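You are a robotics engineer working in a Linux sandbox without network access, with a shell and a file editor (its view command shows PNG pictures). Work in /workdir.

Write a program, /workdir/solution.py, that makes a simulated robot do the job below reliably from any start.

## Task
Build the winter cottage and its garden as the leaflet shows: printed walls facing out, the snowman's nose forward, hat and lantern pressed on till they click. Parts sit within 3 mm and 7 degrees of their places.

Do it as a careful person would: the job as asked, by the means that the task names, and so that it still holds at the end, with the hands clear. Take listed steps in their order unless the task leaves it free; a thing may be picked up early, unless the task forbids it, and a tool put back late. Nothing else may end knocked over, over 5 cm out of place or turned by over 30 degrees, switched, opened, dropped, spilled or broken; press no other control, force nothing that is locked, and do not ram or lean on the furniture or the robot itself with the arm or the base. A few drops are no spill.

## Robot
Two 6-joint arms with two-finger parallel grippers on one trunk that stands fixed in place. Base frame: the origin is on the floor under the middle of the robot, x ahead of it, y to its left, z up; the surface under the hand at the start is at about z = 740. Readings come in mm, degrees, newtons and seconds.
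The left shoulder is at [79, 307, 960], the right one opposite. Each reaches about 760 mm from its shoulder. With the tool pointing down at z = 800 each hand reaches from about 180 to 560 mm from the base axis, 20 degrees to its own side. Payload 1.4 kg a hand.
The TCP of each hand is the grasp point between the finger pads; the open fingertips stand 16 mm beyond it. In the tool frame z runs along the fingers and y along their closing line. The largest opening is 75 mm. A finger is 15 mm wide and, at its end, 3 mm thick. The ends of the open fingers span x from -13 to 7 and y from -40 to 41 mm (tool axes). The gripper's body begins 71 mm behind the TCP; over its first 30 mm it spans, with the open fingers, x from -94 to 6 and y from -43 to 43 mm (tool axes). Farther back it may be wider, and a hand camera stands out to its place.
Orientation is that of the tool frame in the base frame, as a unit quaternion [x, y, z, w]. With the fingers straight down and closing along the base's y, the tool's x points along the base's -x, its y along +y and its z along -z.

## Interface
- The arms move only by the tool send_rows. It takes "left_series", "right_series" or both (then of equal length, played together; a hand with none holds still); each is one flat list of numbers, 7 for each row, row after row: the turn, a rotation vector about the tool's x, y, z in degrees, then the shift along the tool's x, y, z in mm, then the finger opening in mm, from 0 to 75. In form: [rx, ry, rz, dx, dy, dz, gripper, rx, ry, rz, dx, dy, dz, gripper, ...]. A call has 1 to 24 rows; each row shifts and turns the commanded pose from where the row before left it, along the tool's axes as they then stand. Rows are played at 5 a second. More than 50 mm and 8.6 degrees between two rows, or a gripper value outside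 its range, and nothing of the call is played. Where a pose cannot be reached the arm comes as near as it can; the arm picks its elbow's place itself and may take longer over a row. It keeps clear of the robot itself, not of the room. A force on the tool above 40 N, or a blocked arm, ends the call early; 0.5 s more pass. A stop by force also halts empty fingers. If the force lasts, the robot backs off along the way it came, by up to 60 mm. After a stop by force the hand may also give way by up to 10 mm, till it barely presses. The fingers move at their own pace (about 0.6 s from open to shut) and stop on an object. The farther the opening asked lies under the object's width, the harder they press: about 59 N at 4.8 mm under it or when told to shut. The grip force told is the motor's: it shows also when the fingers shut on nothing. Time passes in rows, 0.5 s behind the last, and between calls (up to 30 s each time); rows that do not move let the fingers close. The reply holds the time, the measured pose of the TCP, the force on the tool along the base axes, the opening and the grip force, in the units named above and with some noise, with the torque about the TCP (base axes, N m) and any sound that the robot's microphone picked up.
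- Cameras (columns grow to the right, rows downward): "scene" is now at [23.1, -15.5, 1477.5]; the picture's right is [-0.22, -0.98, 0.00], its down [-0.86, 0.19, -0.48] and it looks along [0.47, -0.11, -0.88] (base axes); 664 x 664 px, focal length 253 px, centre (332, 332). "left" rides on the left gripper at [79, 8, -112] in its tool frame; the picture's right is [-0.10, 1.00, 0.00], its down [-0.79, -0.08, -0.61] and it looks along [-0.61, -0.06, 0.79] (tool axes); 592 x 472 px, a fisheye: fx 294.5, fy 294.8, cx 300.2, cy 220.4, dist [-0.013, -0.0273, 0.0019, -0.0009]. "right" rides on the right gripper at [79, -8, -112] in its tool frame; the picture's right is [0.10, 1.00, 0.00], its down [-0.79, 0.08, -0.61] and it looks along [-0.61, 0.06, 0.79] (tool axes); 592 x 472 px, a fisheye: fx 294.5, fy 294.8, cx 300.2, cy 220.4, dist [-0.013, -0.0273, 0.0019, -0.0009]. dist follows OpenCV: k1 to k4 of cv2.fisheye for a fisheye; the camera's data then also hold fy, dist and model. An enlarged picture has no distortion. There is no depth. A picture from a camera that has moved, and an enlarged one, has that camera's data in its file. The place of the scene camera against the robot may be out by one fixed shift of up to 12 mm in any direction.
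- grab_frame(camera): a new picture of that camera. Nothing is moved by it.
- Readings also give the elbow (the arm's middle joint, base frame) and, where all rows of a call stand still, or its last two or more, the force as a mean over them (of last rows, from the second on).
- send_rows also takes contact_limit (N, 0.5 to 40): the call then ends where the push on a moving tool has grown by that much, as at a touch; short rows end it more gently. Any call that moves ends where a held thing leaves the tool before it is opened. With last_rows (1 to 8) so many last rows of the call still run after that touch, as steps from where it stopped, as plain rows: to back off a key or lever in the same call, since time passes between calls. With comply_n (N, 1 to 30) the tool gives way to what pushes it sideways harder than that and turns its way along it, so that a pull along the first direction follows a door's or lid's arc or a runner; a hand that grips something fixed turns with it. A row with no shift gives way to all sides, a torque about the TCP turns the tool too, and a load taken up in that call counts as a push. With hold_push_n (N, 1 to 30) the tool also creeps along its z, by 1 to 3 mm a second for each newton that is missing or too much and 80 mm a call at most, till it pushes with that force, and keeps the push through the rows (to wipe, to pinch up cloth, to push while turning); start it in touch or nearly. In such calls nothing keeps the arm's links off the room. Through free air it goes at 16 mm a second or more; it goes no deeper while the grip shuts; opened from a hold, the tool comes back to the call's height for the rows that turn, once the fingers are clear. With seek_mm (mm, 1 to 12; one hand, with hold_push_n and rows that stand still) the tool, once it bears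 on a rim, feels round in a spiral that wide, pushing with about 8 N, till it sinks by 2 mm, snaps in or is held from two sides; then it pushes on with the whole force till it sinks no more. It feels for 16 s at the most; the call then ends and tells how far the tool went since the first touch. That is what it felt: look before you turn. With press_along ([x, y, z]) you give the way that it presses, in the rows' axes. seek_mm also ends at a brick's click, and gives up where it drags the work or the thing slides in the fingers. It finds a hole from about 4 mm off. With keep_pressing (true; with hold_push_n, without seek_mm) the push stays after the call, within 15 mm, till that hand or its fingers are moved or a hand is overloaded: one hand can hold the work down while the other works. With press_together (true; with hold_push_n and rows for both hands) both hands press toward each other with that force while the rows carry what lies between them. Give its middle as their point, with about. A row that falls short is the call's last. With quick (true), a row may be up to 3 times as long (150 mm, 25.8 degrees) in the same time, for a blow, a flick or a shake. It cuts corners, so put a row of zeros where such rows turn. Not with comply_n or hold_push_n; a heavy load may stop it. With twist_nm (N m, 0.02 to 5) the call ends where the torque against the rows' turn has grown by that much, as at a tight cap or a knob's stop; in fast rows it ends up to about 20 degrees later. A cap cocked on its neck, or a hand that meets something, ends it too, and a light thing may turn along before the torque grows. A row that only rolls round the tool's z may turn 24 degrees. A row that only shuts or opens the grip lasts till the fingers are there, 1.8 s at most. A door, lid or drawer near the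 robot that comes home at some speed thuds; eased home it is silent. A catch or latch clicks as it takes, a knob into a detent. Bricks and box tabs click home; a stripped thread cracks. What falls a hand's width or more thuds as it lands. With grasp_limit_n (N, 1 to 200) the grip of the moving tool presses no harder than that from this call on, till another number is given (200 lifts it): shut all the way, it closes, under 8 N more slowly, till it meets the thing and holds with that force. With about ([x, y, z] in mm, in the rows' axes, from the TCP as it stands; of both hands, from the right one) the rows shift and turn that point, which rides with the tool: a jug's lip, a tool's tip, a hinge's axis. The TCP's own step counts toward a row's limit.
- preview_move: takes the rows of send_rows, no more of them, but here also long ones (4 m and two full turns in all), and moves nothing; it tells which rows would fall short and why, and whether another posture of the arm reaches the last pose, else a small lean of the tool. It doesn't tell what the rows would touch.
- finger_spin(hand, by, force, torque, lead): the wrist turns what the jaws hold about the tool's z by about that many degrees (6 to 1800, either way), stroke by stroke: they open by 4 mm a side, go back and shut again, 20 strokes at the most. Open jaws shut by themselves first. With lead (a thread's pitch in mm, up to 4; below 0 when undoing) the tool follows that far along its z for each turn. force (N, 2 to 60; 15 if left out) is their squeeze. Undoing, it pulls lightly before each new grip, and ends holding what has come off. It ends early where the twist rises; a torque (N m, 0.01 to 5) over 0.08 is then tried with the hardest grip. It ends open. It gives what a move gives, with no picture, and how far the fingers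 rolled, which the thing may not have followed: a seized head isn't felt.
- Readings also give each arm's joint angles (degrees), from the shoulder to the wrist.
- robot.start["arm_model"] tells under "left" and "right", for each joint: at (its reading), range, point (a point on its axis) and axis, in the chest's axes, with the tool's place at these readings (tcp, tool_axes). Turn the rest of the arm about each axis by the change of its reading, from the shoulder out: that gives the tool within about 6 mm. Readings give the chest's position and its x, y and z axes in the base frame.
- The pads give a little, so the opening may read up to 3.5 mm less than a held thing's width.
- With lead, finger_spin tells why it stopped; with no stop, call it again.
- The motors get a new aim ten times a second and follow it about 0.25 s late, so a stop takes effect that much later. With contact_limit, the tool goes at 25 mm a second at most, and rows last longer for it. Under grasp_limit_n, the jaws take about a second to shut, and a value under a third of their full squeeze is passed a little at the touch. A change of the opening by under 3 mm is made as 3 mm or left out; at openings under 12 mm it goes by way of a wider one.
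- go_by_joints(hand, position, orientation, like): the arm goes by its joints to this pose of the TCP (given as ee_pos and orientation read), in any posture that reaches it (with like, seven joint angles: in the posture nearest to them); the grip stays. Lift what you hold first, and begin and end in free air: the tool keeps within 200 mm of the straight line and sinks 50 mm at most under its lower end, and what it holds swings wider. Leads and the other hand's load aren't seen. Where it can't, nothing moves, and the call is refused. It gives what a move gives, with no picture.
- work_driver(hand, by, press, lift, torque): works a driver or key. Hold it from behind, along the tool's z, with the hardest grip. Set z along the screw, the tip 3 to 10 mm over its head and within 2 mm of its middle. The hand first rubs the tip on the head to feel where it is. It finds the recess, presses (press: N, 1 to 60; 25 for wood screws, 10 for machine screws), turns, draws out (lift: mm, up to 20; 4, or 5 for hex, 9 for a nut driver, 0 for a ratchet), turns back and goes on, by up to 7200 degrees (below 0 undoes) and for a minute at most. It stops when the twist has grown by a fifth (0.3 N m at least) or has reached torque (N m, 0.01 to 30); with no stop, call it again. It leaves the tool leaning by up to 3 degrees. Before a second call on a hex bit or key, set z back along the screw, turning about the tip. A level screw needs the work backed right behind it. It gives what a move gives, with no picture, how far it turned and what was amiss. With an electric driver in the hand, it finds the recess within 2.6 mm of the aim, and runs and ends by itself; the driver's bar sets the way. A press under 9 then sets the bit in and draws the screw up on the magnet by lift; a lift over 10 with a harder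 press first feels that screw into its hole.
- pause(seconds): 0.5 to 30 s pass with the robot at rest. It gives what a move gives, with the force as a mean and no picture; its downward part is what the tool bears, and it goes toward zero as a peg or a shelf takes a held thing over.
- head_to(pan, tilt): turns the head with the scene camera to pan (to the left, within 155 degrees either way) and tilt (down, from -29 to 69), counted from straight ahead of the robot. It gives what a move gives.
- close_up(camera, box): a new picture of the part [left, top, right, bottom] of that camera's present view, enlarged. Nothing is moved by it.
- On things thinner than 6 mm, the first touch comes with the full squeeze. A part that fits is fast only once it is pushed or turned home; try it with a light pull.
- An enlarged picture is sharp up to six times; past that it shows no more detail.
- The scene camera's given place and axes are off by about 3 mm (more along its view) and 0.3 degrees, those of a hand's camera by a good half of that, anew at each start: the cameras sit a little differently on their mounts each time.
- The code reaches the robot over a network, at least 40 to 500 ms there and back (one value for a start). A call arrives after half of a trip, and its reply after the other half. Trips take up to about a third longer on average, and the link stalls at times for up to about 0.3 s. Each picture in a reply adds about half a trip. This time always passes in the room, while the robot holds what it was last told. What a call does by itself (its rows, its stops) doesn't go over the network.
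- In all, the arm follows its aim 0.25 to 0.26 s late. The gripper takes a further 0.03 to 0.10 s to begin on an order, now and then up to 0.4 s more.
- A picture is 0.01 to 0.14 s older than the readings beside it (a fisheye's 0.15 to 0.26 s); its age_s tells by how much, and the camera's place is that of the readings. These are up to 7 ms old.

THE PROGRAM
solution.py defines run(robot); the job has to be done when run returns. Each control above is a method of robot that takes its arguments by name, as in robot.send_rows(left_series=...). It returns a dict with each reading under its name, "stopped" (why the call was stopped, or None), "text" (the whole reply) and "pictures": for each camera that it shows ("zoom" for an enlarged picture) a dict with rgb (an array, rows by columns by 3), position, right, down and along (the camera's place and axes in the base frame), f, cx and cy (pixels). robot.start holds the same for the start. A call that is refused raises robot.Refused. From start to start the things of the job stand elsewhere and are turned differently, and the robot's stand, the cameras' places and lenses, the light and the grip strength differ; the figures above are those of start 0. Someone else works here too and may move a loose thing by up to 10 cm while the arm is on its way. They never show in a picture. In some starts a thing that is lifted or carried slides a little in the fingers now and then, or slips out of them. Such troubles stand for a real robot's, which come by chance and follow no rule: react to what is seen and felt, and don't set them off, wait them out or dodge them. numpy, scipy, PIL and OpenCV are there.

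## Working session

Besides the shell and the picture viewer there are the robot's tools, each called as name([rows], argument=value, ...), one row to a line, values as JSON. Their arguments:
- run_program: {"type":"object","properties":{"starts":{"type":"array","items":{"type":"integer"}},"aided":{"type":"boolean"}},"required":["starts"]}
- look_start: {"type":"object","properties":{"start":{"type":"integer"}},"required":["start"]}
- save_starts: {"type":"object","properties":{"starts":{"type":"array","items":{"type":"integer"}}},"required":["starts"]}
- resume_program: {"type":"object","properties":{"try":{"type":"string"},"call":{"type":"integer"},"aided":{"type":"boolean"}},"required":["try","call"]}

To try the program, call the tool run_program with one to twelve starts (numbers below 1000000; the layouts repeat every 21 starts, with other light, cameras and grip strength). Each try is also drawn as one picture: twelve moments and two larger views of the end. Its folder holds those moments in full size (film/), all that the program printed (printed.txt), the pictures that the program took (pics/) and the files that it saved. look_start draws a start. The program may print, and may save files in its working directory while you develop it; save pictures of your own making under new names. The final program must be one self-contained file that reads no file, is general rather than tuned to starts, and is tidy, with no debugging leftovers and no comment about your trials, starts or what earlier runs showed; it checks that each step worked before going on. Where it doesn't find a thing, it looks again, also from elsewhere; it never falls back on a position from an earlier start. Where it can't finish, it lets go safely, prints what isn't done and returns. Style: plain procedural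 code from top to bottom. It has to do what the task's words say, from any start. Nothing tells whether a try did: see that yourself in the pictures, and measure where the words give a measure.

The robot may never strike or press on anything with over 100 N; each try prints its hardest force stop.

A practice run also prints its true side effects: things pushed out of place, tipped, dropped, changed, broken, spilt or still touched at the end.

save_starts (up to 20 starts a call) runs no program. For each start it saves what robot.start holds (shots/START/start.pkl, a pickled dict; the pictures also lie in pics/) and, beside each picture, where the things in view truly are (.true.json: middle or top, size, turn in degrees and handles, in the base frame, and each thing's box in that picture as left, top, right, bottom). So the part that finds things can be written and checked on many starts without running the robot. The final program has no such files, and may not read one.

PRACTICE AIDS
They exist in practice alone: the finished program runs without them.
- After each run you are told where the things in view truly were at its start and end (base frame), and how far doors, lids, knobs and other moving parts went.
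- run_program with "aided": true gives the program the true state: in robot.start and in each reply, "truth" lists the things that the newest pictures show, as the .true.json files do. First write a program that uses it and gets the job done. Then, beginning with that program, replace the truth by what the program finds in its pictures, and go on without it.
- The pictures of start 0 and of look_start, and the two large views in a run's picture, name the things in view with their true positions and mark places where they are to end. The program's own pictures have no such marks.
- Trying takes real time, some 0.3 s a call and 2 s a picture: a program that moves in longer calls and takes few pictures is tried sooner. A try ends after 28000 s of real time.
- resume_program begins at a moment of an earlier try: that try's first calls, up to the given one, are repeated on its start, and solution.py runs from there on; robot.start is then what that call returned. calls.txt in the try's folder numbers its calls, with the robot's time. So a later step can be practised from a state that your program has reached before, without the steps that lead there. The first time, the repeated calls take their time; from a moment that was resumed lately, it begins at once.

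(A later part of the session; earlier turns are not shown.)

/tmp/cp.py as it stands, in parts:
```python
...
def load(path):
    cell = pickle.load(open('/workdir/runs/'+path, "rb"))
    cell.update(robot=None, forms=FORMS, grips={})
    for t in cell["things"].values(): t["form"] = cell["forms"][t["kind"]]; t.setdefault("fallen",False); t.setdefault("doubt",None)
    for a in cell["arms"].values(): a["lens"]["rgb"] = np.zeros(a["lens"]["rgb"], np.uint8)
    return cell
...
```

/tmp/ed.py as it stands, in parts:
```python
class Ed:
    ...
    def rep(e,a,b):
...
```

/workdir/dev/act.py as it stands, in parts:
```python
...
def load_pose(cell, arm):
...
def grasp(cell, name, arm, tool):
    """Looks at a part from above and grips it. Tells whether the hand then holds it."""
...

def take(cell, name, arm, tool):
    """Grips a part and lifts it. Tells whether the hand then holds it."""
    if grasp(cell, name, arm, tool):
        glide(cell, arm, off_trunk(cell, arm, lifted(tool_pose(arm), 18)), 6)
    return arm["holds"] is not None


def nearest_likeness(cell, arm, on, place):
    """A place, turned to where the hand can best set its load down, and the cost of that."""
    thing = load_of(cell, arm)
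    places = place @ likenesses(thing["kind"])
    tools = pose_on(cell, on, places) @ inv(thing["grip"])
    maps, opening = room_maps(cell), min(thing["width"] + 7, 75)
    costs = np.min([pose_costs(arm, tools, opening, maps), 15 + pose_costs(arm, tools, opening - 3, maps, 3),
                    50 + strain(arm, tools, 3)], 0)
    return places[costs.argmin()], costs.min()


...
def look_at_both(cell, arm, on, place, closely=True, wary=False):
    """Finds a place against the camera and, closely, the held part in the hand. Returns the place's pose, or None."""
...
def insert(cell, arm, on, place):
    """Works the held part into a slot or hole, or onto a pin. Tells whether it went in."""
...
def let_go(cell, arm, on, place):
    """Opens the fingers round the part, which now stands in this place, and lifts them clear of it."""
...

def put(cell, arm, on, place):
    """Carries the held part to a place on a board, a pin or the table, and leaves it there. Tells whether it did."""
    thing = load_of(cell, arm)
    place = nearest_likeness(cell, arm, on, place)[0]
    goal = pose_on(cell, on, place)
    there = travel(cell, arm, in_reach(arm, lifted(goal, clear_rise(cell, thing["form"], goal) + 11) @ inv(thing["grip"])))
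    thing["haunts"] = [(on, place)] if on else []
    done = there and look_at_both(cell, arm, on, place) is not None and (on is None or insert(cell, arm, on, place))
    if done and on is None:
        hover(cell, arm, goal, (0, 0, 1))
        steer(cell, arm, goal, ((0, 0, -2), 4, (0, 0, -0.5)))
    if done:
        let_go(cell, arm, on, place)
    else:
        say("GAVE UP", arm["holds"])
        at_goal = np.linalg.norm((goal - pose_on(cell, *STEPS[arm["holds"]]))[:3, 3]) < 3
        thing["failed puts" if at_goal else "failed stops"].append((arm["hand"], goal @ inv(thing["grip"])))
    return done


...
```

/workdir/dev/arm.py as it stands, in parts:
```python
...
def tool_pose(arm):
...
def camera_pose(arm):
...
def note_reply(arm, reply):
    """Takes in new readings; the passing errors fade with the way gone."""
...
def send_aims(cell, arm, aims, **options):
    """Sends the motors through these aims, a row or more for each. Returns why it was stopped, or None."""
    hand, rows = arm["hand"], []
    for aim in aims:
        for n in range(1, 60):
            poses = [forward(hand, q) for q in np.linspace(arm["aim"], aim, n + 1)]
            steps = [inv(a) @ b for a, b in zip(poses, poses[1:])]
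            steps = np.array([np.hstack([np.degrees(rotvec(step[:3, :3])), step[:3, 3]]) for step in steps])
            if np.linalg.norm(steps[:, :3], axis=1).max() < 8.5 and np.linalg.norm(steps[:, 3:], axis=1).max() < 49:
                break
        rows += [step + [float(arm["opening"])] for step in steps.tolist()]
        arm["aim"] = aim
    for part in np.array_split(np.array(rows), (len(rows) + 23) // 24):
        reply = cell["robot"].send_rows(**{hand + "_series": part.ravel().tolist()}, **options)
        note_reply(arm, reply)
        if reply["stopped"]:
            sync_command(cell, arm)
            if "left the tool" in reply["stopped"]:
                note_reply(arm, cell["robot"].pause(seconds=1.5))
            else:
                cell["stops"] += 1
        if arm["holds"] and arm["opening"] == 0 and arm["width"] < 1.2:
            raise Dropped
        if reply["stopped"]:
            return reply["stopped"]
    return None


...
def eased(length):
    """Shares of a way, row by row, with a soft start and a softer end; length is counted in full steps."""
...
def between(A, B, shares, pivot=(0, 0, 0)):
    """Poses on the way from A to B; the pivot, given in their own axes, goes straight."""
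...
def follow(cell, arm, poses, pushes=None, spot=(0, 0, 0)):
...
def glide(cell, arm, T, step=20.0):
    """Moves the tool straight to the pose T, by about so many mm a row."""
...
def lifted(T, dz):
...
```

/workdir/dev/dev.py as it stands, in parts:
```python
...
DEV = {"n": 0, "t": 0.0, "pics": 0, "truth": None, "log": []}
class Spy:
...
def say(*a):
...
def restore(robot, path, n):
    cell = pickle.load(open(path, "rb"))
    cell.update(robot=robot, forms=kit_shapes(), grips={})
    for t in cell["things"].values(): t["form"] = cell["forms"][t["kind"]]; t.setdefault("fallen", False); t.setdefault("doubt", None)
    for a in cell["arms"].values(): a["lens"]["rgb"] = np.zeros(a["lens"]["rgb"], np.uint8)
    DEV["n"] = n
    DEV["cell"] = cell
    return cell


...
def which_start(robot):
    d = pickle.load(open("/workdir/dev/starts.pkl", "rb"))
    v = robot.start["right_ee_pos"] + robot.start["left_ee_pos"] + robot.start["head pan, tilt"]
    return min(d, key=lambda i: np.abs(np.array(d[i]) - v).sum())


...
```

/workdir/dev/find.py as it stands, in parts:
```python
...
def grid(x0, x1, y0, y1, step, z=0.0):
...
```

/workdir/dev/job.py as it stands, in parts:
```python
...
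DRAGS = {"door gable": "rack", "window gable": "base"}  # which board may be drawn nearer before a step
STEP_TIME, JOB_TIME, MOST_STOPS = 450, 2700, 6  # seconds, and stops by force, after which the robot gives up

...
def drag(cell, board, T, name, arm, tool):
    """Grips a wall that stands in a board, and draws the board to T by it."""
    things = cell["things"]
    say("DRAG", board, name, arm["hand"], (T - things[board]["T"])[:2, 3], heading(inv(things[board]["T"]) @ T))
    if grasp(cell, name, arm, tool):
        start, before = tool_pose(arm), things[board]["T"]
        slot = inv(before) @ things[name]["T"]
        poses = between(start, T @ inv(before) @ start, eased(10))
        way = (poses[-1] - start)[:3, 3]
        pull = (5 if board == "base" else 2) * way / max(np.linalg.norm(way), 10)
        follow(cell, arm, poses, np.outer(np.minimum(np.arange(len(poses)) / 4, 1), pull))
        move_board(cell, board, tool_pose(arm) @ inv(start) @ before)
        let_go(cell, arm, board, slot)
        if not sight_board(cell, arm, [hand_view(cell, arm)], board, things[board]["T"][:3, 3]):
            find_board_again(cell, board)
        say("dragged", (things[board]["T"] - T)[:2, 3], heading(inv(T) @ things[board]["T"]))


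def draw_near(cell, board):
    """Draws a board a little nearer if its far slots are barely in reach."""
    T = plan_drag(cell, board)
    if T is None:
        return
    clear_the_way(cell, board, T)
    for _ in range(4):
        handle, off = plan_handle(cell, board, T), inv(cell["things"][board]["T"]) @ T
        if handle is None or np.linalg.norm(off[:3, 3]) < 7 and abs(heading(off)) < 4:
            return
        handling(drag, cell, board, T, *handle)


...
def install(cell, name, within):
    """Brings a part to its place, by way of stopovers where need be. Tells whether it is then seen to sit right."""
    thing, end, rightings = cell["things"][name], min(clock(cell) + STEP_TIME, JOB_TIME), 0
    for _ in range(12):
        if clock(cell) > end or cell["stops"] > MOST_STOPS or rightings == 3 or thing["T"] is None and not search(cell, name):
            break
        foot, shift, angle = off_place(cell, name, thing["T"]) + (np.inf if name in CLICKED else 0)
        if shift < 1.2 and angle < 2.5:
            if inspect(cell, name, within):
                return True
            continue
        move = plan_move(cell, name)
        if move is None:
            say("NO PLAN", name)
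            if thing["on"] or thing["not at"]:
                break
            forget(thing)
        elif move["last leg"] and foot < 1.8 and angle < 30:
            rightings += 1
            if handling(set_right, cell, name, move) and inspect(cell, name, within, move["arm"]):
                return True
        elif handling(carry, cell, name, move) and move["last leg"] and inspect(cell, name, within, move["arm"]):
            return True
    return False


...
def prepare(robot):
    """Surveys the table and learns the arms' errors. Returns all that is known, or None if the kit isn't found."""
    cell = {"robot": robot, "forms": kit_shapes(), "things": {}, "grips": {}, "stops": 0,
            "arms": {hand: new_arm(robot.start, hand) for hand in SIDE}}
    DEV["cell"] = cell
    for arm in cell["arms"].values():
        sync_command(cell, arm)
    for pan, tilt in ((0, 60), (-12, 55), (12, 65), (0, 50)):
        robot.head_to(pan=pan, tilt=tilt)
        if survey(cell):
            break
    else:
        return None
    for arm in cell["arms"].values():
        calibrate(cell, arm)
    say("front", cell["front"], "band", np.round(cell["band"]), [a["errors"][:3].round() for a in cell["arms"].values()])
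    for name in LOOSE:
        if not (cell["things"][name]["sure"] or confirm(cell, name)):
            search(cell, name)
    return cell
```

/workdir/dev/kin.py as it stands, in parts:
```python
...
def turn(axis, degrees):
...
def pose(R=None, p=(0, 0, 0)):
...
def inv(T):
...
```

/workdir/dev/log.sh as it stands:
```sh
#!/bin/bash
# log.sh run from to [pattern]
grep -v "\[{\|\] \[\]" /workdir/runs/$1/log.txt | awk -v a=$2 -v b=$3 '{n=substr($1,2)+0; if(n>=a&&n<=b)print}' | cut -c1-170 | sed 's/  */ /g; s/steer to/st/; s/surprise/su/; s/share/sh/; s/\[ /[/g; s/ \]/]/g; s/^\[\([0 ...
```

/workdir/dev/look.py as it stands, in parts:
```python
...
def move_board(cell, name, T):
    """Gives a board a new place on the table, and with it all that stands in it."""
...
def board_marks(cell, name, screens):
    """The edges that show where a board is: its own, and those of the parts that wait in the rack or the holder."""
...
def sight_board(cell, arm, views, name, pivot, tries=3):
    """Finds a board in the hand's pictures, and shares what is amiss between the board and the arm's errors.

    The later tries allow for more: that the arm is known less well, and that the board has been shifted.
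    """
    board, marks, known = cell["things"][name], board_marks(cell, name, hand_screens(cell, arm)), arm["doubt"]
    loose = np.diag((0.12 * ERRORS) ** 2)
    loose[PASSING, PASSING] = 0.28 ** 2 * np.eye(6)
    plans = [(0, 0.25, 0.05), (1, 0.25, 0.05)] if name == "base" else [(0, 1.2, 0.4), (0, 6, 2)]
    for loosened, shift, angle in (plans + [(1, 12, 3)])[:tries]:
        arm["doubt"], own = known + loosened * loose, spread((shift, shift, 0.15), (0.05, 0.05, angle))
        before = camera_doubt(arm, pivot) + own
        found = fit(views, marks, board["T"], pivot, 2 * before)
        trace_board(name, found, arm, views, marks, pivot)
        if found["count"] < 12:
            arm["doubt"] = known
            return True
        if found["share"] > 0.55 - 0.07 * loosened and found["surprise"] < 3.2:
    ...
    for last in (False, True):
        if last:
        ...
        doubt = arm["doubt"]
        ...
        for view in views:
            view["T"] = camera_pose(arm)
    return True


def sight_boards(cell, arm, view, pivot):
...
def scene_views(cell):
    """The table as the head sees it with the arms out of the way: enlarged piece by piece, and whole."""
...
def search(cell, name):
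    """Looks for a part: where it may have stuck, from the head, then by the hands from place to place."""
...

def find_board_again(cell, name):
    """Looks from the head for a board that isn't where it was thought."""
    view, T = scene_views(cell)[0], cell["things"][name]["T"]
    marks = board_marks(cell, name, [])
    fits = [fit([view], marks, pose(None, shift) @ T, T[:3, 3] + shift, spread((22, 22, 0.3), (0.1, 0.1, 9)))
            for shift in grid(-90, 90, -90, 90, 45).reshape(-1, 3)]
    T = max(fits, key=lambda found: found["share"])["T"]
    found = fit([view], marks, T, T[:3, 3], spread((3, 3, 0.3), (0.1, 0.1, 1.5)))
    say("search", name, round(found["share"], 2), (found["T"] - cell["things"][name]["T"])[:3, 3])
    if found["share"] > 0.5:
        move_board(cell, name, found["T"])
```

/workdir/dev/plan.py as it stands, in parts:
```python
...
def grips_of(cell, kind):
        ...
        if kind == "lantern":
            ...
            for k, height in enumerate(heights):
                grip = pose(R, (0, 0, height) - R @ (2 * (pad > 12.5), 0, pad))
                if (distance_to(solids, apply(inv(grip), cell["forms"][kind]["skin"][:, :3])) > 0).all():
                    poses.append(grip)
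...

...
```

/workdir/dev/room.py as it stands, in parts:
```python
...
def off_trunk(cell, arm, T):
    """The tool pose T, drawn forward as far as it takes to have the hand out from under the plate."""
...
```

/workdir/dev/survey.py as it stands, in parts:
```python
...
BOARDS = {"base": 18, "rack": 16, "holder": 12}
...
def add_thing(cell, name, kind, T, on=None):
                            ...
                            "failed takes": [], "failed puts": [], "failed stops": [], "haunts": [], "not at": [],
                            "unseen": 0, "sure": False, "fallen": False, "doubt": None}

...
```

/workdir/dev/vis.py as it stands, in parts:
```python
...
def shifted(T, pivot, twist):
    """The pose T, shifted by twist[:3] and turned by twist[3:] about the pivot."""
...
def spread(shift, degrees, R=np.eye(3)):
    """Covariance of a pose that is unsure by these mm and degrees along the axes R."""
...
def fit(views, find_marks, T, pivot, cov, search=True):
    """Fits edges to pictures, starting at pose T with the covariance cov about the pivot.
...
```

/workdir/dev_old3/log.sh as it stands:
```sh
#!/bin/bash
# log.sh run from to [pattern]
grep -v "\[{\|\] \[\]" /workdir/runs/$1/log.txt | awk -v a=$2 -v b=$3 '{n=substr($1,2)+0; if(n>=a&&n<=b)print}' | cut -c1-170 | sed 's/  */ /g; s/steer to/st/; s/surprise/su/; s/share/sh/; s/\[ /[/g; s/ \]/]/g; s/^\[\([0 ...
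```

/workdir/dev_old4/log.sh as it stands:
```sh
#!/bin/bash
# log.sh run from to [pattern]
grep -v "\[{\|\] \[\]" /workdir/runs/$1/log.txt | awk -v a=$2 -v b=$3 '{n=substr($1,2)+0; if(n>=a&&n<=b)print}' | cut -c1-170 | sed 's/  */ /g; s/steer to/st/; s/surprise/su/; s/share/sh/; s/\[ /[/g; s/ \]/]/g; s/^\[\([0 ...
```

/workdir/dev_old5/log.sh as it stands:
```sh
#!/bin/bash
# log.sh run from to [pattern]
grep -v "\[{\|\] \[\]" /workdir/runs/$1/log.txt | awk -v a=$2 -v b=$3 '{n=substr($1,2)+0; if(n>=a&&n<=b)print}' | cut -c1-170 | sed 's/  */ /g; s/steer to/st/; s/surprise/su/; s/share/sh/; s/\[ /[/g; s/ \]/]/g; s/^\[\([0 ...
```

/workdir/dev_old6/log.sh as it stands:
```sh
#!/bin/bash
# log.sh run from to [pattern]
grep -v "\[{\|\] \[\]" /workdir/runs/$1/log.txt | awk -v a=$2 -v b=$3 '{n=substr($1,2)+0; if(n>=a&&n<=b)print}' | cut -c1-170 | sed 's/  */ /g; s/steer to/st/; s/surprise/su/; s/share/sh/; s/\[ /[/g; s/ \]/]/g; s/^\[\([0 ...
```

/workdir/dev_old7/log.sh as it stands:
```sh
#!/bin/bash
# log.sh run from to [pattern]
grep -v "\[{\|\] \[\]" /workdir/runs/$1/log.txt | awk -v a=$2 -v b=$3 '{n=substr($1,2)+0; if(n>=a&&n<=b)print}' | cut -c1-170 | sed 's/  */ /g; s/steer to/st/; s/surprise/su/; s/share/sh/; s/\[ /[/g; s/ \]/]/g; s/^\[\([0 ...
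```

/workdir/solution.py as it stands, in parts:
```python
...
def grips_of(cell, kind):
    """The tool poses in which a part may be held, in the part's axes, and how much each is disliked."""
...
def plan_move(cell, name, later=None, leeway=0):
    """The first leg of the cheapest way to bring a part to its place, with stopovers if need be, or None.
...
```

```bash
cd /workdir; dev/log.sh 031_start107 524 600 | grep -v "inch \|fit base" | cut -c1-130 | head -70; dev/log.sh 031_start103 13 90 | grep -v "inch \|fit base" | cut -c1-130 | head -60
```

```text
524 CHECKPOINT lantern cpu 43 MB 237
524 plan lantern right goal 10.2 [31. 34. 127. 21. 67. 86.]
528 fit lantern sh 0.84 n 102 col 0.66 su 0.6 d [-0.8 1.3 0.1] [-0.1 -0. 0.2]
528 fit lantern sh 0.84 n 102 col 0.66 su 0.3 d [-0.2 0.5 0.1] [-0. -0. 0.2]
532 gripped lantern 15.6 59.7
537 fit lamp post sh 0.67 n 51 col 0.00 su 0.7 d [-0. -0.1 -0.1] [0. -0. 0.]
537 fit held lantern sh 0.99 n 92 col 0.00 su 1.4 d [-0.5 0.2 0.5] [1.1 -0.3 0.]
540 fit lamp post sh 0.92 n 57 col 0.00 su 1.5 d [-0.1 -0. -0.1] [-0. -0. -0.]
540 fit held lantern sh 0.99 n 92 col 0.00 su 1.4 d [-0.3 0.3 0.5] [1.1 -0.3 0.]
544 dip to [0 0 6 0 0] off [1.3 -0.3 5.2]
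545 st [1.3 -0.3 0.] off [5.8 0.2 4.8] [-2.7, -2.4, 4.2] 15.6
545 touch 0.0 trim [0. 0. 0.]
546 st [5.8 0.2 12.] off [7.8 -0.9 15.5] [-0.9, -0.2, -3.8] 15.6
549 fit lamp post sh 0.92 n 56 col 0.00 su 0.9 d [0. -0.1 -0.1] [0. 0. 0.]
549 fit held lantern sh 0.99 n 92 col 0.00 su 1.4 d [-0.3 0.3 0.6] [1.2 -0.3 0.]
551 dip to [0 0 6 0 0] off [0.3 0.1 5.2]
552 st [0.3 0.1 0.] off [4.3 -1.1 5.] [0.8, 1.5, 2.4] 15.6
552 touch 0.2 trim [0. 0. 0.]
553 st [4.3 -1.1 12.] off [4.5 -1.2 14.8] [0.9, 0.9, -5.2] 15.6
556 fit lamp post sh 0.90 n 57 col 0.00 su 0.6 d [0.1 -0.1 0.] [0. 0. 0.]
556 fit held lantern sh 0.99 n 92 col 0.00 su 1.4 d [-0.3 0.3 0.6] [1.1 -0.3 0.]
558 dip to [0.9 0. 6. 0. 0.] off [0.4 0.7 5.]
559 st [0.4 0.7 0.] off [3.7 0.3 4.6] [-1.1, 0.0, 5.4] 15.6
559 touch -0.2 trim [-0. 0. -0.]
560 st [3.7 0.3 12.] off [4.7 -0.5 14.3] [-0.2, 1.1, -4.0] 15.6
563 fit lamp post sh 0.92 n 57 col 0.00 su 0.3 d [-0.1 0. -0.] [-0. -0. -0.]
563 fit held lantern sh 0.99 n 92 col 0.00 su 1.4 d [-0.2 0.4 0.6] [1.2 -0.3 0.]
563 fit held lantern sh 0.99 n 66 col 0.00 su 0.8 d [-0.2 0.4 0.7] [2.3 -1.3 0.1]
564 dip to [-0.9 0. 6. 0. 0.] off [-0.4 0.2 4.8]
565 st [-0.4 0.2 0.] off [3.5 -1.6 5.] [0.2, -0.3, 3.8] 15.6
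565 touch 0.2 trim [0. 0. 0.]
566 st [3.4 -1.6 12.] off [5.3 -2.9 14.2] [-1.5, 0.1, -6.1] 15.6
569 fit lamp post sh 0.90 n 44 col 0.00 su 0.2 d [-0. -0. -0.] [-0. 0. 0.]
569 fit held lantern sh 0.99 n 92 col 0.00 su 1.4 d [-0.3 0.3 0.6] [1.1 -0.3 0.]
572 dip to [0. 0.8 6. 0. 0.] off [0.1 1.6 4.8]
573 st [0.1 1.6 0.] off [1. 1.7 0.5] [0.0, -2.3, -1.3] 15.6
574 st [0.5 0.9 -2.] off [2.7 0.3 -0.4] [-4.1, -1.2, 1.4] 15.6
575 st [1.3 0.1 -1.] off [2.8 -2.3 1.7] [0.7, 1.1, -4.6] 15.6
576 st [2.8 -2.3 12.] off [4.3 -3.2 14.6] [-1.0, 0.6, -4.2] 15.6
579 fit lamp post sh 0.93 n 57 col 0.00 su 1.0 d [0.3 -0.3 0.] [0. 0. 0.]
579 fit held lantern sh 0.99 n 92 col 0.00 su 1.4 d [-0.4 0.2 0.6] [1.1 -0.3 0.]
579 fit held lantern sh 0.99 n 85 col 0.00 su 0.8 d [-0.6 0. 0.6] [1.5 -0.5 0.1]
580 dip to [0. -0.8 6. 0. 0.] off [0.1 -0.5 4.7]
581 st [0.1 -0.5 0.] off [3. -0.4 5.] [-1.3, -0.8, 3.6] 15.6
581 touch 0.2 trim [0.1 0. 0.]
582 st [3. -0.4 12.] off [4.4 -1.8 16.4] [-1.5, -2.5, -2.7] 15.6
585 fit lamp post sh 0.95 n 56 col 0.00 su 0.4 d [0.1 -0. 0.] [0. 0. 0.]
585 fit held lantern sh 0.99 n 92 col 0.00 su 1.4 d [-0.4 0.2 0.6] [1.1 -0.3 0.]
585 fit held lantern sh 0.99 n 92 col 0.00 su 0.8 d [-0.6 -0. 0.6] [1.4 -0.2 0.1]
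587 dip to [0 0 6 0 0] off [-0.6 0.7 4.8]
588 st [-0.6 0.7 0.] off [2.2 1.3 4.7] [-0.5, -1.3, 4.6] 15.6
588 touch -0.1 trim [0. 0. 0.]
589 st [2.2 1.3 12.] off [3.8 0.9 15.4] [-0.3, 0.1, -3.2] 15.6
592 fit lamp post sh 0.93 n 55 col 0.00 su 0.1 d [-0. 0. 0.] [-0. 0. 0.]
592 fit held lantern sh 0.99 n 92 col 0.00 su 1.4 d [-0.4 0.2 0.6] [1.2 -0.3 0.]
592 fit held lantern sh 0.99 n 70 col 0.00 su 0.8 d [-0.4 0.2 0.7] [2. -0.9 0.1]
594 dip to [1.7 0. 6. 0. 0.] off [0.5 1.1 1.8]
595 st [0.5 1.1 0.] off [1.2 -0.4 -0.] [1.3, 0.7, 5.0] 15.6
596 st [0.6 -0.2 -2.] off [2. 0.6 -0.7] [-2.9, -2.1, 3.4] 15.6
597 st [1. 0.3 -1.] off [2.2 -0.5 1.3] [-0.1, 1.7, -2.9] 15.6
598 TEXT heard: snap
598 st [1.1 -0.2 -1.] off [2. -1.5 -0.9] [2.8, 2.9, 2.1] 15.6
598 IN lantern attempt 7 high -0.9
41 front 200.0 band [-416. 393.] [array([-15., -3., 8.]), array([11., 1., 2.])]
50 search snowman head None 0.2 [584.54 -53.16 739.97] None
54 fit snowman head sh 0.31 n 142 col 0.36 su 0.8 d [1.1 -2.1 0.] [-0. -0. 0.9]
54 fit snowman head sh 0.31 n 141 col 0.35 su 1.0 d [0.5 2.9 -0.] [-0. 0. 1.1]
54 nose 0.17 median 0.05 turn 96
54 other snowman head 0.40 against 0.18 [49. 49. 7.]
55 ASTRAY left wanted [32.5 45.5 87.2 14.3 101.2 53.9] off [-0.4 0.3 0.4 -0.1 -0.3 -0.2] 6.2
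59 fit snowman head sh 0.27 n 111 col 0.26 su 1.6 d [4.3 -1.5 0.1] [0. -0. -2.8]
59 fit snowman head sh 0.38 n 43 col 0.32 su 1.1 d [2.7 -1.7 0.] [-0. -0. 0.6]
59 nose 0.05 median 0.04 turn 24
59 other snowman head 0.34 against 0.19 [105. 105. 31.]
64 fit rack sh 0.52 n 656 su 0.4 d [0.6 -0.8 -0.1] [-0. -0. -0.2]
65 fit snowman head sh 0.22 n 81 col 0.34 su 0.5 d [0.4 -1.5 -0.1] [0. 0. 0.3]
65 fit snowman head sh 0.22 n 54 col 0.19 su 1.0 d [2.6 -1.9 0.5] [0. -0.1 0.6]
65 nose 0.09 median 0.06 turn 225
65 other snowman head 0.33 against 0.14 [25. 25. 15.]
68 fit snowman head sh 0.19 n 74 col 0.41 su 1.6 d [4.3 1.9 0.1] [-0. -0. -0.]
68 fit snowman head sh 0.22 n 74 col 0.39 su 0.6 d [-1.1 1.6 0.] [0. -0. -0.4]
68 nose 0.17 median 0.06 turn 132
68 other snowman head 0.35 against 0.17 [389. 395. 121.]
71 fit rack sh 0.66 n 1352 su 0.7 d [-1.6 -1.1 -0.6] [-0.2 0.2 0.1]
71 search snowman head (np.float64(200.0), 0, 740.0) 0.5 [216.47 50.25 740.] None
77 fit snowman head sh 0.68 n 145 col 0.49 su 0.7 d [0.3 0.7 -0.1] [-0.1 -0. 3.2]
77 fit snowman head sh 0.69 n 145 col 0.49 su 1.2 d [1.1 -3.1 -0.1] [-0.1 0. 3.2]
77 nose 0.18 median 0.11 turn 219
81 fit snowman head sh 0.63 n 149 col 0.49 su 0.2 d [-0.3 -0.1 0.1] [0. 0. 0.7]
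81 fit snowman head sh 0.64 n 149 col 0.52 su 0.3 d [-0.2 0.7 0.1] [-0. 0. -0.8]
81 nose 0.67 median 0.13 turn 144
81 fit snowman head sh 0.86 n 149 col 0.62 su 0.4 d [-0.1 -0. -0.] [-0. 0. -2.5]
82 CHECKPOINT tea light cpu 24 MB 203
82 plan tea light right goal 0.8 [62. 47. 88. 30. 91. 2.]
88 fit tea light sh 0.76 n 178 col 0.59 su 0.7 d [-1. 0.4 -0.2] [-0. -0. 0.]
88 fit tea light sh 0.75 n 178 col 0.59 su 0.6 d [0.6 0.4 -0.2] [-0. -0. -0.]
90 gripped tea light 34.2 16.5
```

```bash
cd /workdir/dev; cat > /tmp/ed32.py <<'EOF'
import sys
sys.path.insert(0,'/workdir/dev')
from ed import Ed
e=Ed('look.py')
e.rep('''    for loosened, shift, angle in (plans + [(1, 12, 3)])[:tries]:''','''    for loosened, shift, angle in (([(0, 6, 2)] if board["shifted"] else plans) + [(1, 12, 3)])[:tries]:''')
e.rep('''            view["T"] = camera_pose(arm)
    return True
''','''            view["T"] = camera_pose(arm)
    board["shifted"] = False
    return True
''')
e.between('def find_board_again(',None,'''def find_board_again(cell, name):
    """Looks from the head for a board that isn't where it was thought. Tells whether it was found."""
    view, marks = scene_views(cell)[0], board_marks(cell, name, [])
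    for angle in (0, 22, -22):
        T = cell["things"][name]["T"] @ pose(turn("z", angle))
        fits = [fit([view], marks, pose(None, shift) @ T, T[:3, 3] + shift, spread((22, 22, 0.3), (0.1, 0.1, 9)))
                for shift in grid(-90, 90, -90, 90, 45).reshape(-1, 3)]
        T = max(fits, key=lambda found: found["share"])["T"]
        found = fit([view], marks, T, T[:3, 3], spread((3, 3, 0.3), (0.1, 0.1, 1.5)))
        say("search", name, round(found["share"], 2), (found["T"] - cell["things"][name]["T"])[:3, 3])
        if found["share"] > 0.5:
            move_board(cell, name, found["T"])
            return True
    cell["mishaps"] += 2
    return False
''')
e=Ed('survey.py')
e.rep('''"unseen": 0, "sure": False, "fallen": False, "doubt": None}''','''"unseen": 0, "sure": False, "fallen": False, "shifted": False, "doubt": None}''')
e=Ed('arm.py')
e.rep('''cell["stops"] += 1''','''cell["mishaps"] += 1''')
e=Ed('job.py')
e.rep('''STEP_TIME, JOB_TIME, MOST_STOPS = 450, 2700, 6  # seconds, and stops by force, after which the robot gives up''',
'''STEP_TIME, JOB_TIME = 450, 2700  # seconds after which the robot gives up
MOST_MISHAPS = 6  # stops by force, and vain searches for a board''')
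e.rep('''cell["stops"] > MOST_STOPS or rightings == 3 or thing["T"] is None and not search(cell, name):
            break''','''cell["mishaps"] > MOST_MISHAPS or rightings == 3:
            break
        if thing["T"] is None and not search(cell, name):
            break''')
e.rep('''        poses = between(start, T @ inv(before) @ start, eased(10))
        way = (poses[-1] - start)[:3, 3]
        pull = (5 if board == "base" else 2) * way / max(np.linalg.norm(way), 10)
        follow(cell, arm, poses, np.outer(np.minimum(np.arange(len(poses)) / 4, 1), pull))
        move_board(cell, board, tool_pose(arm) @ inv(start) @ before)
        let_go(cell, arm, board, slot)
''','''        end = T @ inv(before) @ start
        way = (end - start)[:3, 3] / max(np.linalg.norm((end - start)[:3, 3]), 10)
        pull, give = (5, 5) if board == "base" else (2, 0)  # N that it takes, and mm by which the wall leans under it
        poses = between(start, pose(None, give * way) @ end, eased(10))
        follow(cell, arm, poses, np.outer(np.minimum(np.arange(len(poses)) / 4, 1), pull * way))
        move_board(cell, board, pose(None, -give * way) @ tool_pose(arm) @ inv(start) @ before)
        things[board]["shifted"] = True
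        let_go(cell, arm, board, slot)
''')
e.rep('''np.linalg.norm(off[:3, 3]) < 7 and''','''np.linalg.norm(off[:3, 3]) < 9 and''')
e=Ed('main.py')
e.rep('''"stops": 0,''','''"mishaps": 0,''')
e=Ed('plan.py')
e.rep('''                grip = pose(R, (0, 0, height) - R @ (2 * (pad > 12.5), 0, pad))
''','''                grip = pose(R, (0, 0, height) - R @ (2 * (pad > 12.5), 0, pad) + 4 * ("tree" in kind) * R[:, 2] * (1, 1, 0))
''')
e=Ed('act.py')
e.between('def take(','def nearest_likeness(','''def work_loose(cell, arm, up):
    """Twists and rocks a held part that sticks in its board, while the hand pulls toward the pose up."""
    foot = load_pose(cell, arm)
    poses = [shifted(up, foot[:3, 3], np.radians(np.hstack([0, 0, 0, angle * axis])))
             for axis in (foot[:3, 2], foot[:3, 0]) for angle in 3 * np.sin(np.linspace(0, 2 * np.pi, 11))]
    follow(cell, arm, poses, np.zeros((len(poses), 3)))
    glide(cell, arm, up, 6)


def take(cell, name, arm, tool):
    """Grips a part and lifts it; one that won't come out of its board is left there. Tells whether the hand holds it."""
    thing, board = cell["things"][name], cell["things"][name]["on"]
    if not grasp(cell, name, arm, tool):
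        return False
    start = tool_pose(arm)
    up = off_trunk(cell, arm, lifted(start, 18))
    glide(cell, arm, up, 6)
    if board and tool_pose(arm)[2, 3] < start[2, 3] + 9:
        say("STUCK", name, tool_pose(arm)[2, 3] - start[2, 3])
        cell["things"][board]["shifted"] = True
        work_loose(cell, arm, up)
        if tool_pose(arm)[2, 3] < start[2, 3] + 9:
            failed = thing["failed takes"] + [(arm["hand"], tool)]
            glide(cell, arm, start, 4)
            let_go(cell, arm, *thing["haunts"][0])
            thing["failed takes"] = failed
    return arm["holds"] is not None


''')
e.rep('''def put(cell, arm, on, place):''','''def put(cell, arm, on, place, again=True):''')
e.rep('''    done = there and look_at_both(cell, arm, on, place) is not None and (on is None or insert(cell, arm, on, place))
''','''    seen = there and look_at_both(cell, arm, on, place) is not None
    if there and not seen and again and find_board_again(cell, on if on in BOARDS else "base"):
        return put(cell, arm, on, place, False)
    done = seen and (on is None or insert(cell, arm, on, place))
''')
e=Ed('dev.py')
e.rep('''t.setdefault("fallen", False);''','''t.setdefault("fallen", False); t.setdefault("shifted", False);''')
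e.rep('''    DEV["n"] = n
''','''    cell.setdefault("mishaps", 0)
    DEV["n"] = n
''')
EOF
python3 /tmp/ed32.py; sed -i 's/t.setdefault("fallen",False);/t.setdefault("fallen",False); t.setdefault("shifted",False);/' /tmp/cp.py; grep -n '"stops"' *.py | grep -v "^e[0-9]"; cat build.py; cat sum.sh; ls ../runs/031_start105/cp_* | tr '\n' ' '
```

```text
job.py:168:    cell = {"robot": robot, "forms": kit_shapes(), "things": {}, "grips": {}, "stops": 0,
import sys,re
mods=['head','kin','geo','vis','shapes','find','survey','arm','room','plan','look','act','job']
rd=lambda m:open('/workdir/dev/'+m+'.py').read()
if sys.argv[1]=='final':
    s=''.join(rd(m) for m in mods+['main'])
    s=re.sub(r'(?m)^ *.*# DEV:$\n','',s)
    s=re.sub(r'(?m)^( *).*# DEV: (.*)$',r'\1\2',s)
    out=[];skip=0
    for l in s.split('\n'):
        if skip or re.match(r' *(say|trace\w*|checkpoint)\(|\s*DEV\[|\s*arm\["asked"\]',l):
            skip+=l.count('(')-l.count(')'); continue
        out.append(l)
    s='\n'.join(out)
else:
    e=sys.argv[1][:-3]
    s=''.join(rd(m) for m in mods)+(rd(e).replace('def run(','def experiment(') if e=='main' else '')+rd('dev')+('' if e=='main' else rd(e))
    r=('/workdir/runs/%s/cp_%s.pkl'%tuple(sys.argv[2:4]),int(sys.argv[3])) if len(sys.argv)>2 else None
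    s+='\nRESUME = %r\nSAVE_BASE = False\n'%(r,)
open('/workdir/solution.py','w').write(s)
#!/bin/bash
# sum.sh run : one line per part
python3 - "$@" <<'PY'
import sys,re,glob
for d in sorted(glob.glob('/workdir/runs/%s*'%sys.argv[1])):
    print('==',d.split('/')[-1]); cur=''
    for l in open(d+'/log.txt'):
        m=re.match(r'\[(\d+) (\d+)s\] (.*)',l)
        if not m: continue
        n,t,x=m.groups()
        if x.startswith('CHECKPOINT'):
            if cur and not re.fullmatch(r'\d+ [\w ]+:( [LR](>\w+?)?\d+( "snap")?( in[01]\([-\d.]+\))?)*',cur): print(cur[:260])
            cur='%s %s:'%(n,x[11:].split(' cpu')[0])
        elif x.startswith('plan '):
            w=re.search(r'(left|right) (\w+) ([\d.e+]+)',x); cur+=' %s%s%.0f'%(w[1][0].upper(),'' if w[2]=='goal' else '>'+w[2],float(w[3]))
        elif x.startswith('IN '): w=x.split(); cur+=' in%s(%s)'%(w[-3],w[-1])
        elif x.startswith('RESULT'): cur+=' FAIL'*x.endswith('False')
        elif x.startswith('TEXT'): cur+=' "'+x[12:]+'"'
        elif x.startswith('DRAG'): cur+=' drag-'+x.split()[1]
        elif x.split()[0] in('GAVE','LOST','MISSED','STOPPED','CRASH','NO','search','BAD','ODD','SLID','ADJUST','DUMP','REFUSED','HIDDEN','other'): cur+=' %s@%s'%(x.split()[0]+(x.split()[1] if x.startswith('NO ') else ''),n)
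    print(cur,t)
PY
../runs/031_start105/cp_1031.pkl ../runs/031_start105/cp_107.pkl ../runs/031_start105/cp_1279.pkl ../runs/031_start105/cp_1345.pkl ../runs/031_start105/cp_1346.pkl ../runs/031_start105/cp_1347.pkl ../runs/031_start105/cp_1348.pkl ../runs/031_start105/cp_1349.pkl ../runs/031_start105/cp_1350.pkl ../runs/031_start105/cp_1351.pkl ../runs/031_start105/cp_1352.pkl ../runs/031_start105/cp_1353.pkl ../runs/031_start105/cp_1354.pkl ../runs/031_start105/cp_1355.pkl ../runs/031_start105/cp_1356.pkl ../runs/031_start105/cp_1359.pkl ../runs/031_start105/cp_256.pkl ../runs/031_start105/cp_46.pkl ../runs/031_start105/cp_485.pkl ../runs/031_start105/cp_68.pkl ../runs/031_start105/cp_722.pkl ../runs/031_start105/cp_798.pkl Traceback (most recent call last):
  File "/tmp/ed32.py", line 58, in <module>
    e.rep('''"stops": 0,''','''"mishaps": 0,''')
    ~~~~~^^^^^^^^^^^^^^^^^^^^^^^^^^^^^^^^^^^^^^^
  File "/workdir/dev/ed.py", line 4, in rep
    assert e.s.count(a)==1,(a,e.s.count(a)); e.s=e.s.replace(a,b); e.save()
           ^^^^^^^^^^^^^^^
AssertionError: ('"stops": 0,', 0)
```

```bash
cd /workdir/dev; python3 - <<'EOF'
s=open('/tmp/ed32.py').read()
head="import sys\nsys.path.insert(0,'/workdir/dev')\nfrom ed import Ed\n"
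exec(head+s[s.index("e=Ed('main.py')"):].replace("Ed('main.py')","Ed('job.py')"))
EOF
sed -i "s/'HIDDEN','other'/'HIDDEN','STUCK','SWING'/" sum.sh; tail -22 dev.py; cat > e18.py <<'EOF'


def run(robot):
    start = robot.start
    robot = Spy(robot)
    cell = restore(robot, '/workdir/runs/031_start105/cp_107.pkl', 192)
    log = pickle.load(open('/workdir/runs/031_start105/fits.pkl', 'rb'))
    B = [e for e in log if e['n'] == 184][-1]['T']
    G = [e for e in log if e['n'] == 185][-1]['T']
    move_board(cell, "base", B)
    arm = cell["arms"]["right"]
    note_reply(arm, start)
    arm["aim"], arm["opening"], arm["holds"] = arm["q"], 0, "window gable"
    thing = cell["things"]["window gable"]
    T = tool_pose(arm)
    say("tool", T[:3, 3], "gable", G[:3, 3])
    thing.update(on="right", grip=inv(T) @ lifted(G, 5), width=3)
    up = lifted(T, 13)
    glide(cell, arm, up, 6)
    say("risen", tool_pose(arm)[2, 3] - T[2, 3] + 5)
    robot.grab_frame(camera="right")
    work_loose(cell, arm, up)
    say("risen", tool_pose(arm)[2, 3] - T[2, 3] + 5)
    robot.grab_frame(camera="right")
    glide(cell, arm, lifted(tool_pose(arm), 20), 6)
    robot.grab_frame(camera="right")
EOF
python3 build.py e18.py
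```

```text
    DEV["n"] = n
    DEV["cell"] = cell
    return cell


def truth(word):
    return [{k: t[k] for k in ("name", "centre", "yaw", "tilt", "foot_top_z")} for t in DEV["truth"] or [] if word in t["name"]]


def which_start(robot):
    d = pickle.load(open("/workdir/dev/starts.pkl", "rb"))
    v = robot.start["right_ee_pos"] + robot.start["left_ee_pos"] + robot.start["head pan, tilt"]
    return min(d, key=lambda i: np.abs(np.array(d[i]) - v).sum())


def run(robot):
    import traceback
    try:
        experiment(Spy(robot))
    except Exception:
        say("CRASH", traceback.format_exc().split("solution.py")[-1][:400])
        open("crash.txt", "w").write(traceback.format_exc())
```

resume_program(try="031_start105", call=192)

```text
start 105: the program ran to its end; ended at 425 s after 10 calls; force stops 0; side effects: cot back is still touched; picture: runs/032_start105/film.png
truly, at the start (base frame, mm): snowy garden base middle [529.0, -127.0, 749.0], turned -89.0 degrees; door gable middle [563.0, 191.0, 800.0], turned -91.0 degrees; window gable middle [603.0, 190.0, 800.0], turned -91.0 degrees; side wall middle [483.0, 193.0, 780.0], turned -91.0 degrees; side wall middle [523.0, 192.0, 780.0], turned -91.0 degrees; picket fence middle [481.0, 89.0, 767.0], turned -91.0 degrees; picket fence middle [521.0, 88.0, 767.0], turned -91.0 degrees; picket fence middle [561.0, 87.0, 767.0], turned -91.0 degrees; picket fence middle [601.0, 86.0, 767.0], turned -91.0 degrees; cottage roof middle [365.0, 117.0, 778.0], turned 95.0 degrees; battery tea light middle [320.0, -8.0, 758.0], turned -101.0 degrees; green paper tree middle [394.0, -213.0, 788.0], turned -12.0 degrees; teal paper tree middle [349.0, -382.0, 779.0], turned 179.0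 degrees; gold paper tree middle [389.0, -319.0, 770.0], turned 101.0 degrees; snowman body middle [571.0, -509.0, 772.0], turned -165.0 degrees; snowman head middle [369.0, -146.0, 749.0], turned 153.0 degrees
truly, at the end (base frame, mm): snowy garden base middle [492.0, -131.0, 749.0], turned -87.0 degrees; door gable middle [490.0, -132.0, 802.0], turned -87.0 degrees; window gable middle [458.0, -14.0, 838.0], turned 0.0 degrees; side wall middle [442.0, 193.0, 780.0], turned -90.0 degrees; side wall middle [482.0, 193.0, 780.0], turned -90.0 degrees; picket fence middle [443.0, 89.0, 767.0], turned -90.0 degrees; picket fence middle [483.0, 90.0, 767.0], turned -90.0 degrees; picket fence middle [523.0, 90.0, 767.0], turned -90.0 degrees; picket fence middle [563.0, 90.0, 767.0], turned -90.0 degrees; cottage roof middle [365.0, 117.0, 778.0], turned 95.0 degrees; battery tea light middle [528.0, -129.0, 772.0], turned -128.0 degrees; green paper tree middle [334.0, -6.0, 788.0], turned 18.0 degrees; teal paper tree middle [349.0, -382.0, 779.0], turned 179.0 degrees; gold paper tree middle [389.0, -319.0, 770.0], turned 101.0 degrees; snowman body middle [571.0, -509.0, 772.0], turned -165.0 degrees; snowman head middle [369.0, -146.0, 749.0], turned 153.0 degrees
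```

```bash
cd /workdir; cat runs/032_start105/log.txt; ls runs/032_start105/pics | grep right.png; python3 dev/sheet.py 3 520 $(ls runs/032_start105/pics/*right.png | tail -3)
```

```text
[192 0s] tool [465.74  -6.95 821.09] gable [470.29  -5.4  758.07]
[193 412s] ASTRAY right wanted [ 40.   37.4  92.9  20.5 112.   35.4] off [ 0.1  1.2  0.1 -0.3 -0.3 -0.2] 10.4
[195 415s] ASTRAY right wanted [ 40.   37.4  92.9  20.5 112.   35.4] off [-0.2  1.2 -0.1 -0.1 -0.5 -0.7] 10.3
[196 416s] risen 6.712574340260062
[199 423s] risen 18.762234993887773
234_right.png
237_right.png
239_right.png
```

View /workdir/pics/a.png

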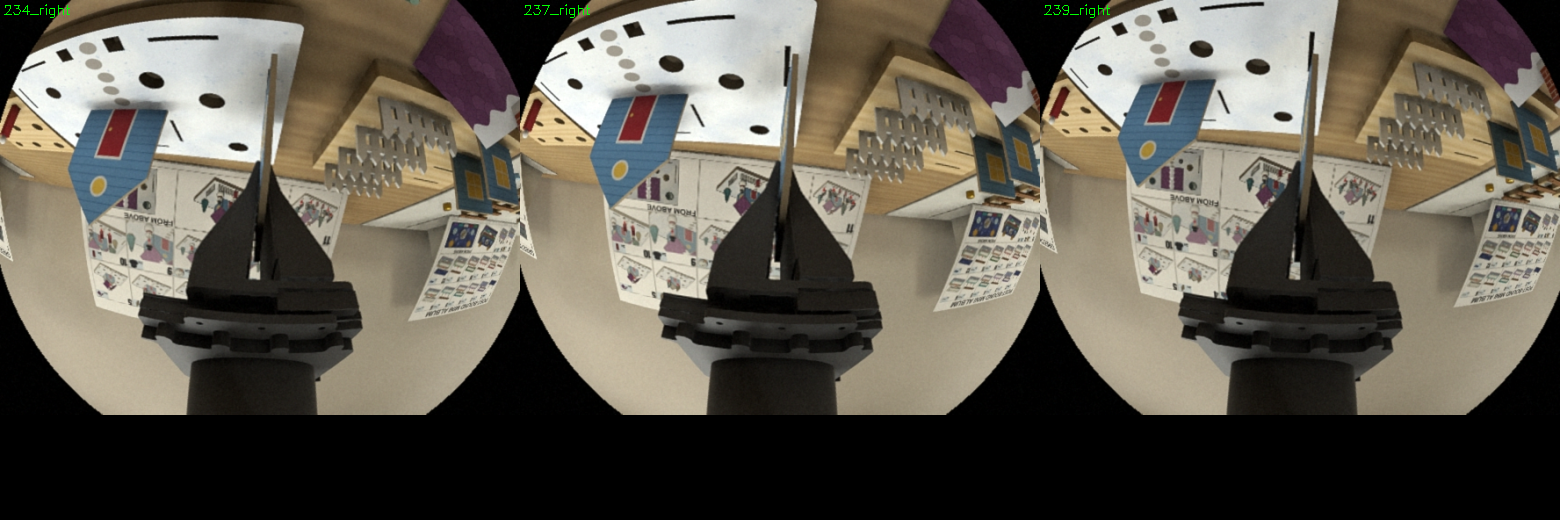

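```bash
cd /workdir/dev; cat > /tmp/t32.py <<'EOF'
exec(open('/tmp/cp.py').read())
import glob,time
for run in ('031_start100','031_start101','031_start106','031_start107','031_start108'):
    f=sorted(glob.glob('/workdir/runs/%s/cp_*.pkl'%run), key=lambda s:int(s.split('_')[-1][:-4]))
    out=[]
    for k,name in ((6,'green tree'),(7,'teal tree'),(8,'gold tree')):
        cell=load(run+'/'+f[k].split('/')[-1])
        move=plan_move(cell,name)
        out.append((name,len(grips_of(cell,name)[0]),move and (move['arm']['hand'],round(move['cost'],1),bool(move['last leg']))))
    print(run,out)
EOF
python3 /tmp/t32.py; grep -h "plan [a-z]* tree" ../runs/031_start10[01678]/log.txt | cut -c1-50; python3 build.py main.py; python3 -c "import ast;ast.parse(open('/workdir/solution.py').read())"; cp -r /workdir/dev /workdir/dev_old8
```

```text
031_start100 [('green tree', 43, ('left', np.float64(2.4), True)), ('teal tree', 34, ('right', np.float64(0.7), True)), ('gold tree', 53, ('right', np.float64(6.3), True))]
031_start101 [('green tree', 43, ('right', np.float64(4.8), True)), ('teal tree', 34, ('right', np.float64(4.5), True)), ('gold tree', 53, ('right', np.float64(4.0), True))]
031_start106 [('green tree', 43, ('right', np.float64(4.9), True)), ('teal tree', 34, ('right', np.float64(3.6), True)), ('gold tree', 53, ('right', np.float64(2.1), True))]
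031_start107 [('green tree', 43, ('right', np.float64(2.7), True)), ('teal tree', 34, ('right', np.float64(0.4), True)), ('gold tree', 53, ('right', np.float64(5.5), True))]
031_start108 [('green tree', 43, ('right', np.float64(4.3), True)), ('teal tree', 34, ('right', np.float64(2.4), True)), ('gold tree', 53, ('right', np.float64(1.3), True))]
[355 683s] plan green tree left goal 2.4 [67. 59. 
[385 736s] plan teal tree right goal 0.7 [ 4. 56. 
[411 785s] plan gold tree right goal 6.3 [ 2. 59. 
[420 804s] plan gold tree right goal 8.5 [ 10.  69
[326 747s] plan green tree right goal 4.8 [-16.  5
[365 823s] plan teal tree right goal 4.2 [-1. 64. 
[392 875s] plan gold tree right goal 4.0 [-34.  40
[410 838s] plan green tree right goal 4.9 [-20.  6
[438 885s] plan teal tree right goal 3.6 [-9. 60. 
[467 931s] plan gold tree right goal 2.1 [-30.  49
[383 755s] plan green tree right goal 3.0 [ -9.   
[409 800s] plan teal tree right goal 0.4 [ 17.  20
[431 836s] plan gold tree right goal 5.5 [-8. 60. 
[257 515s] plan green tree right goal 4.2 [ 5. 61.
[292 573s] plan teal tree right goal 2.3 [-17.  58
[318 617s] plan gold tree right goal 1.3 [-21.  41
```

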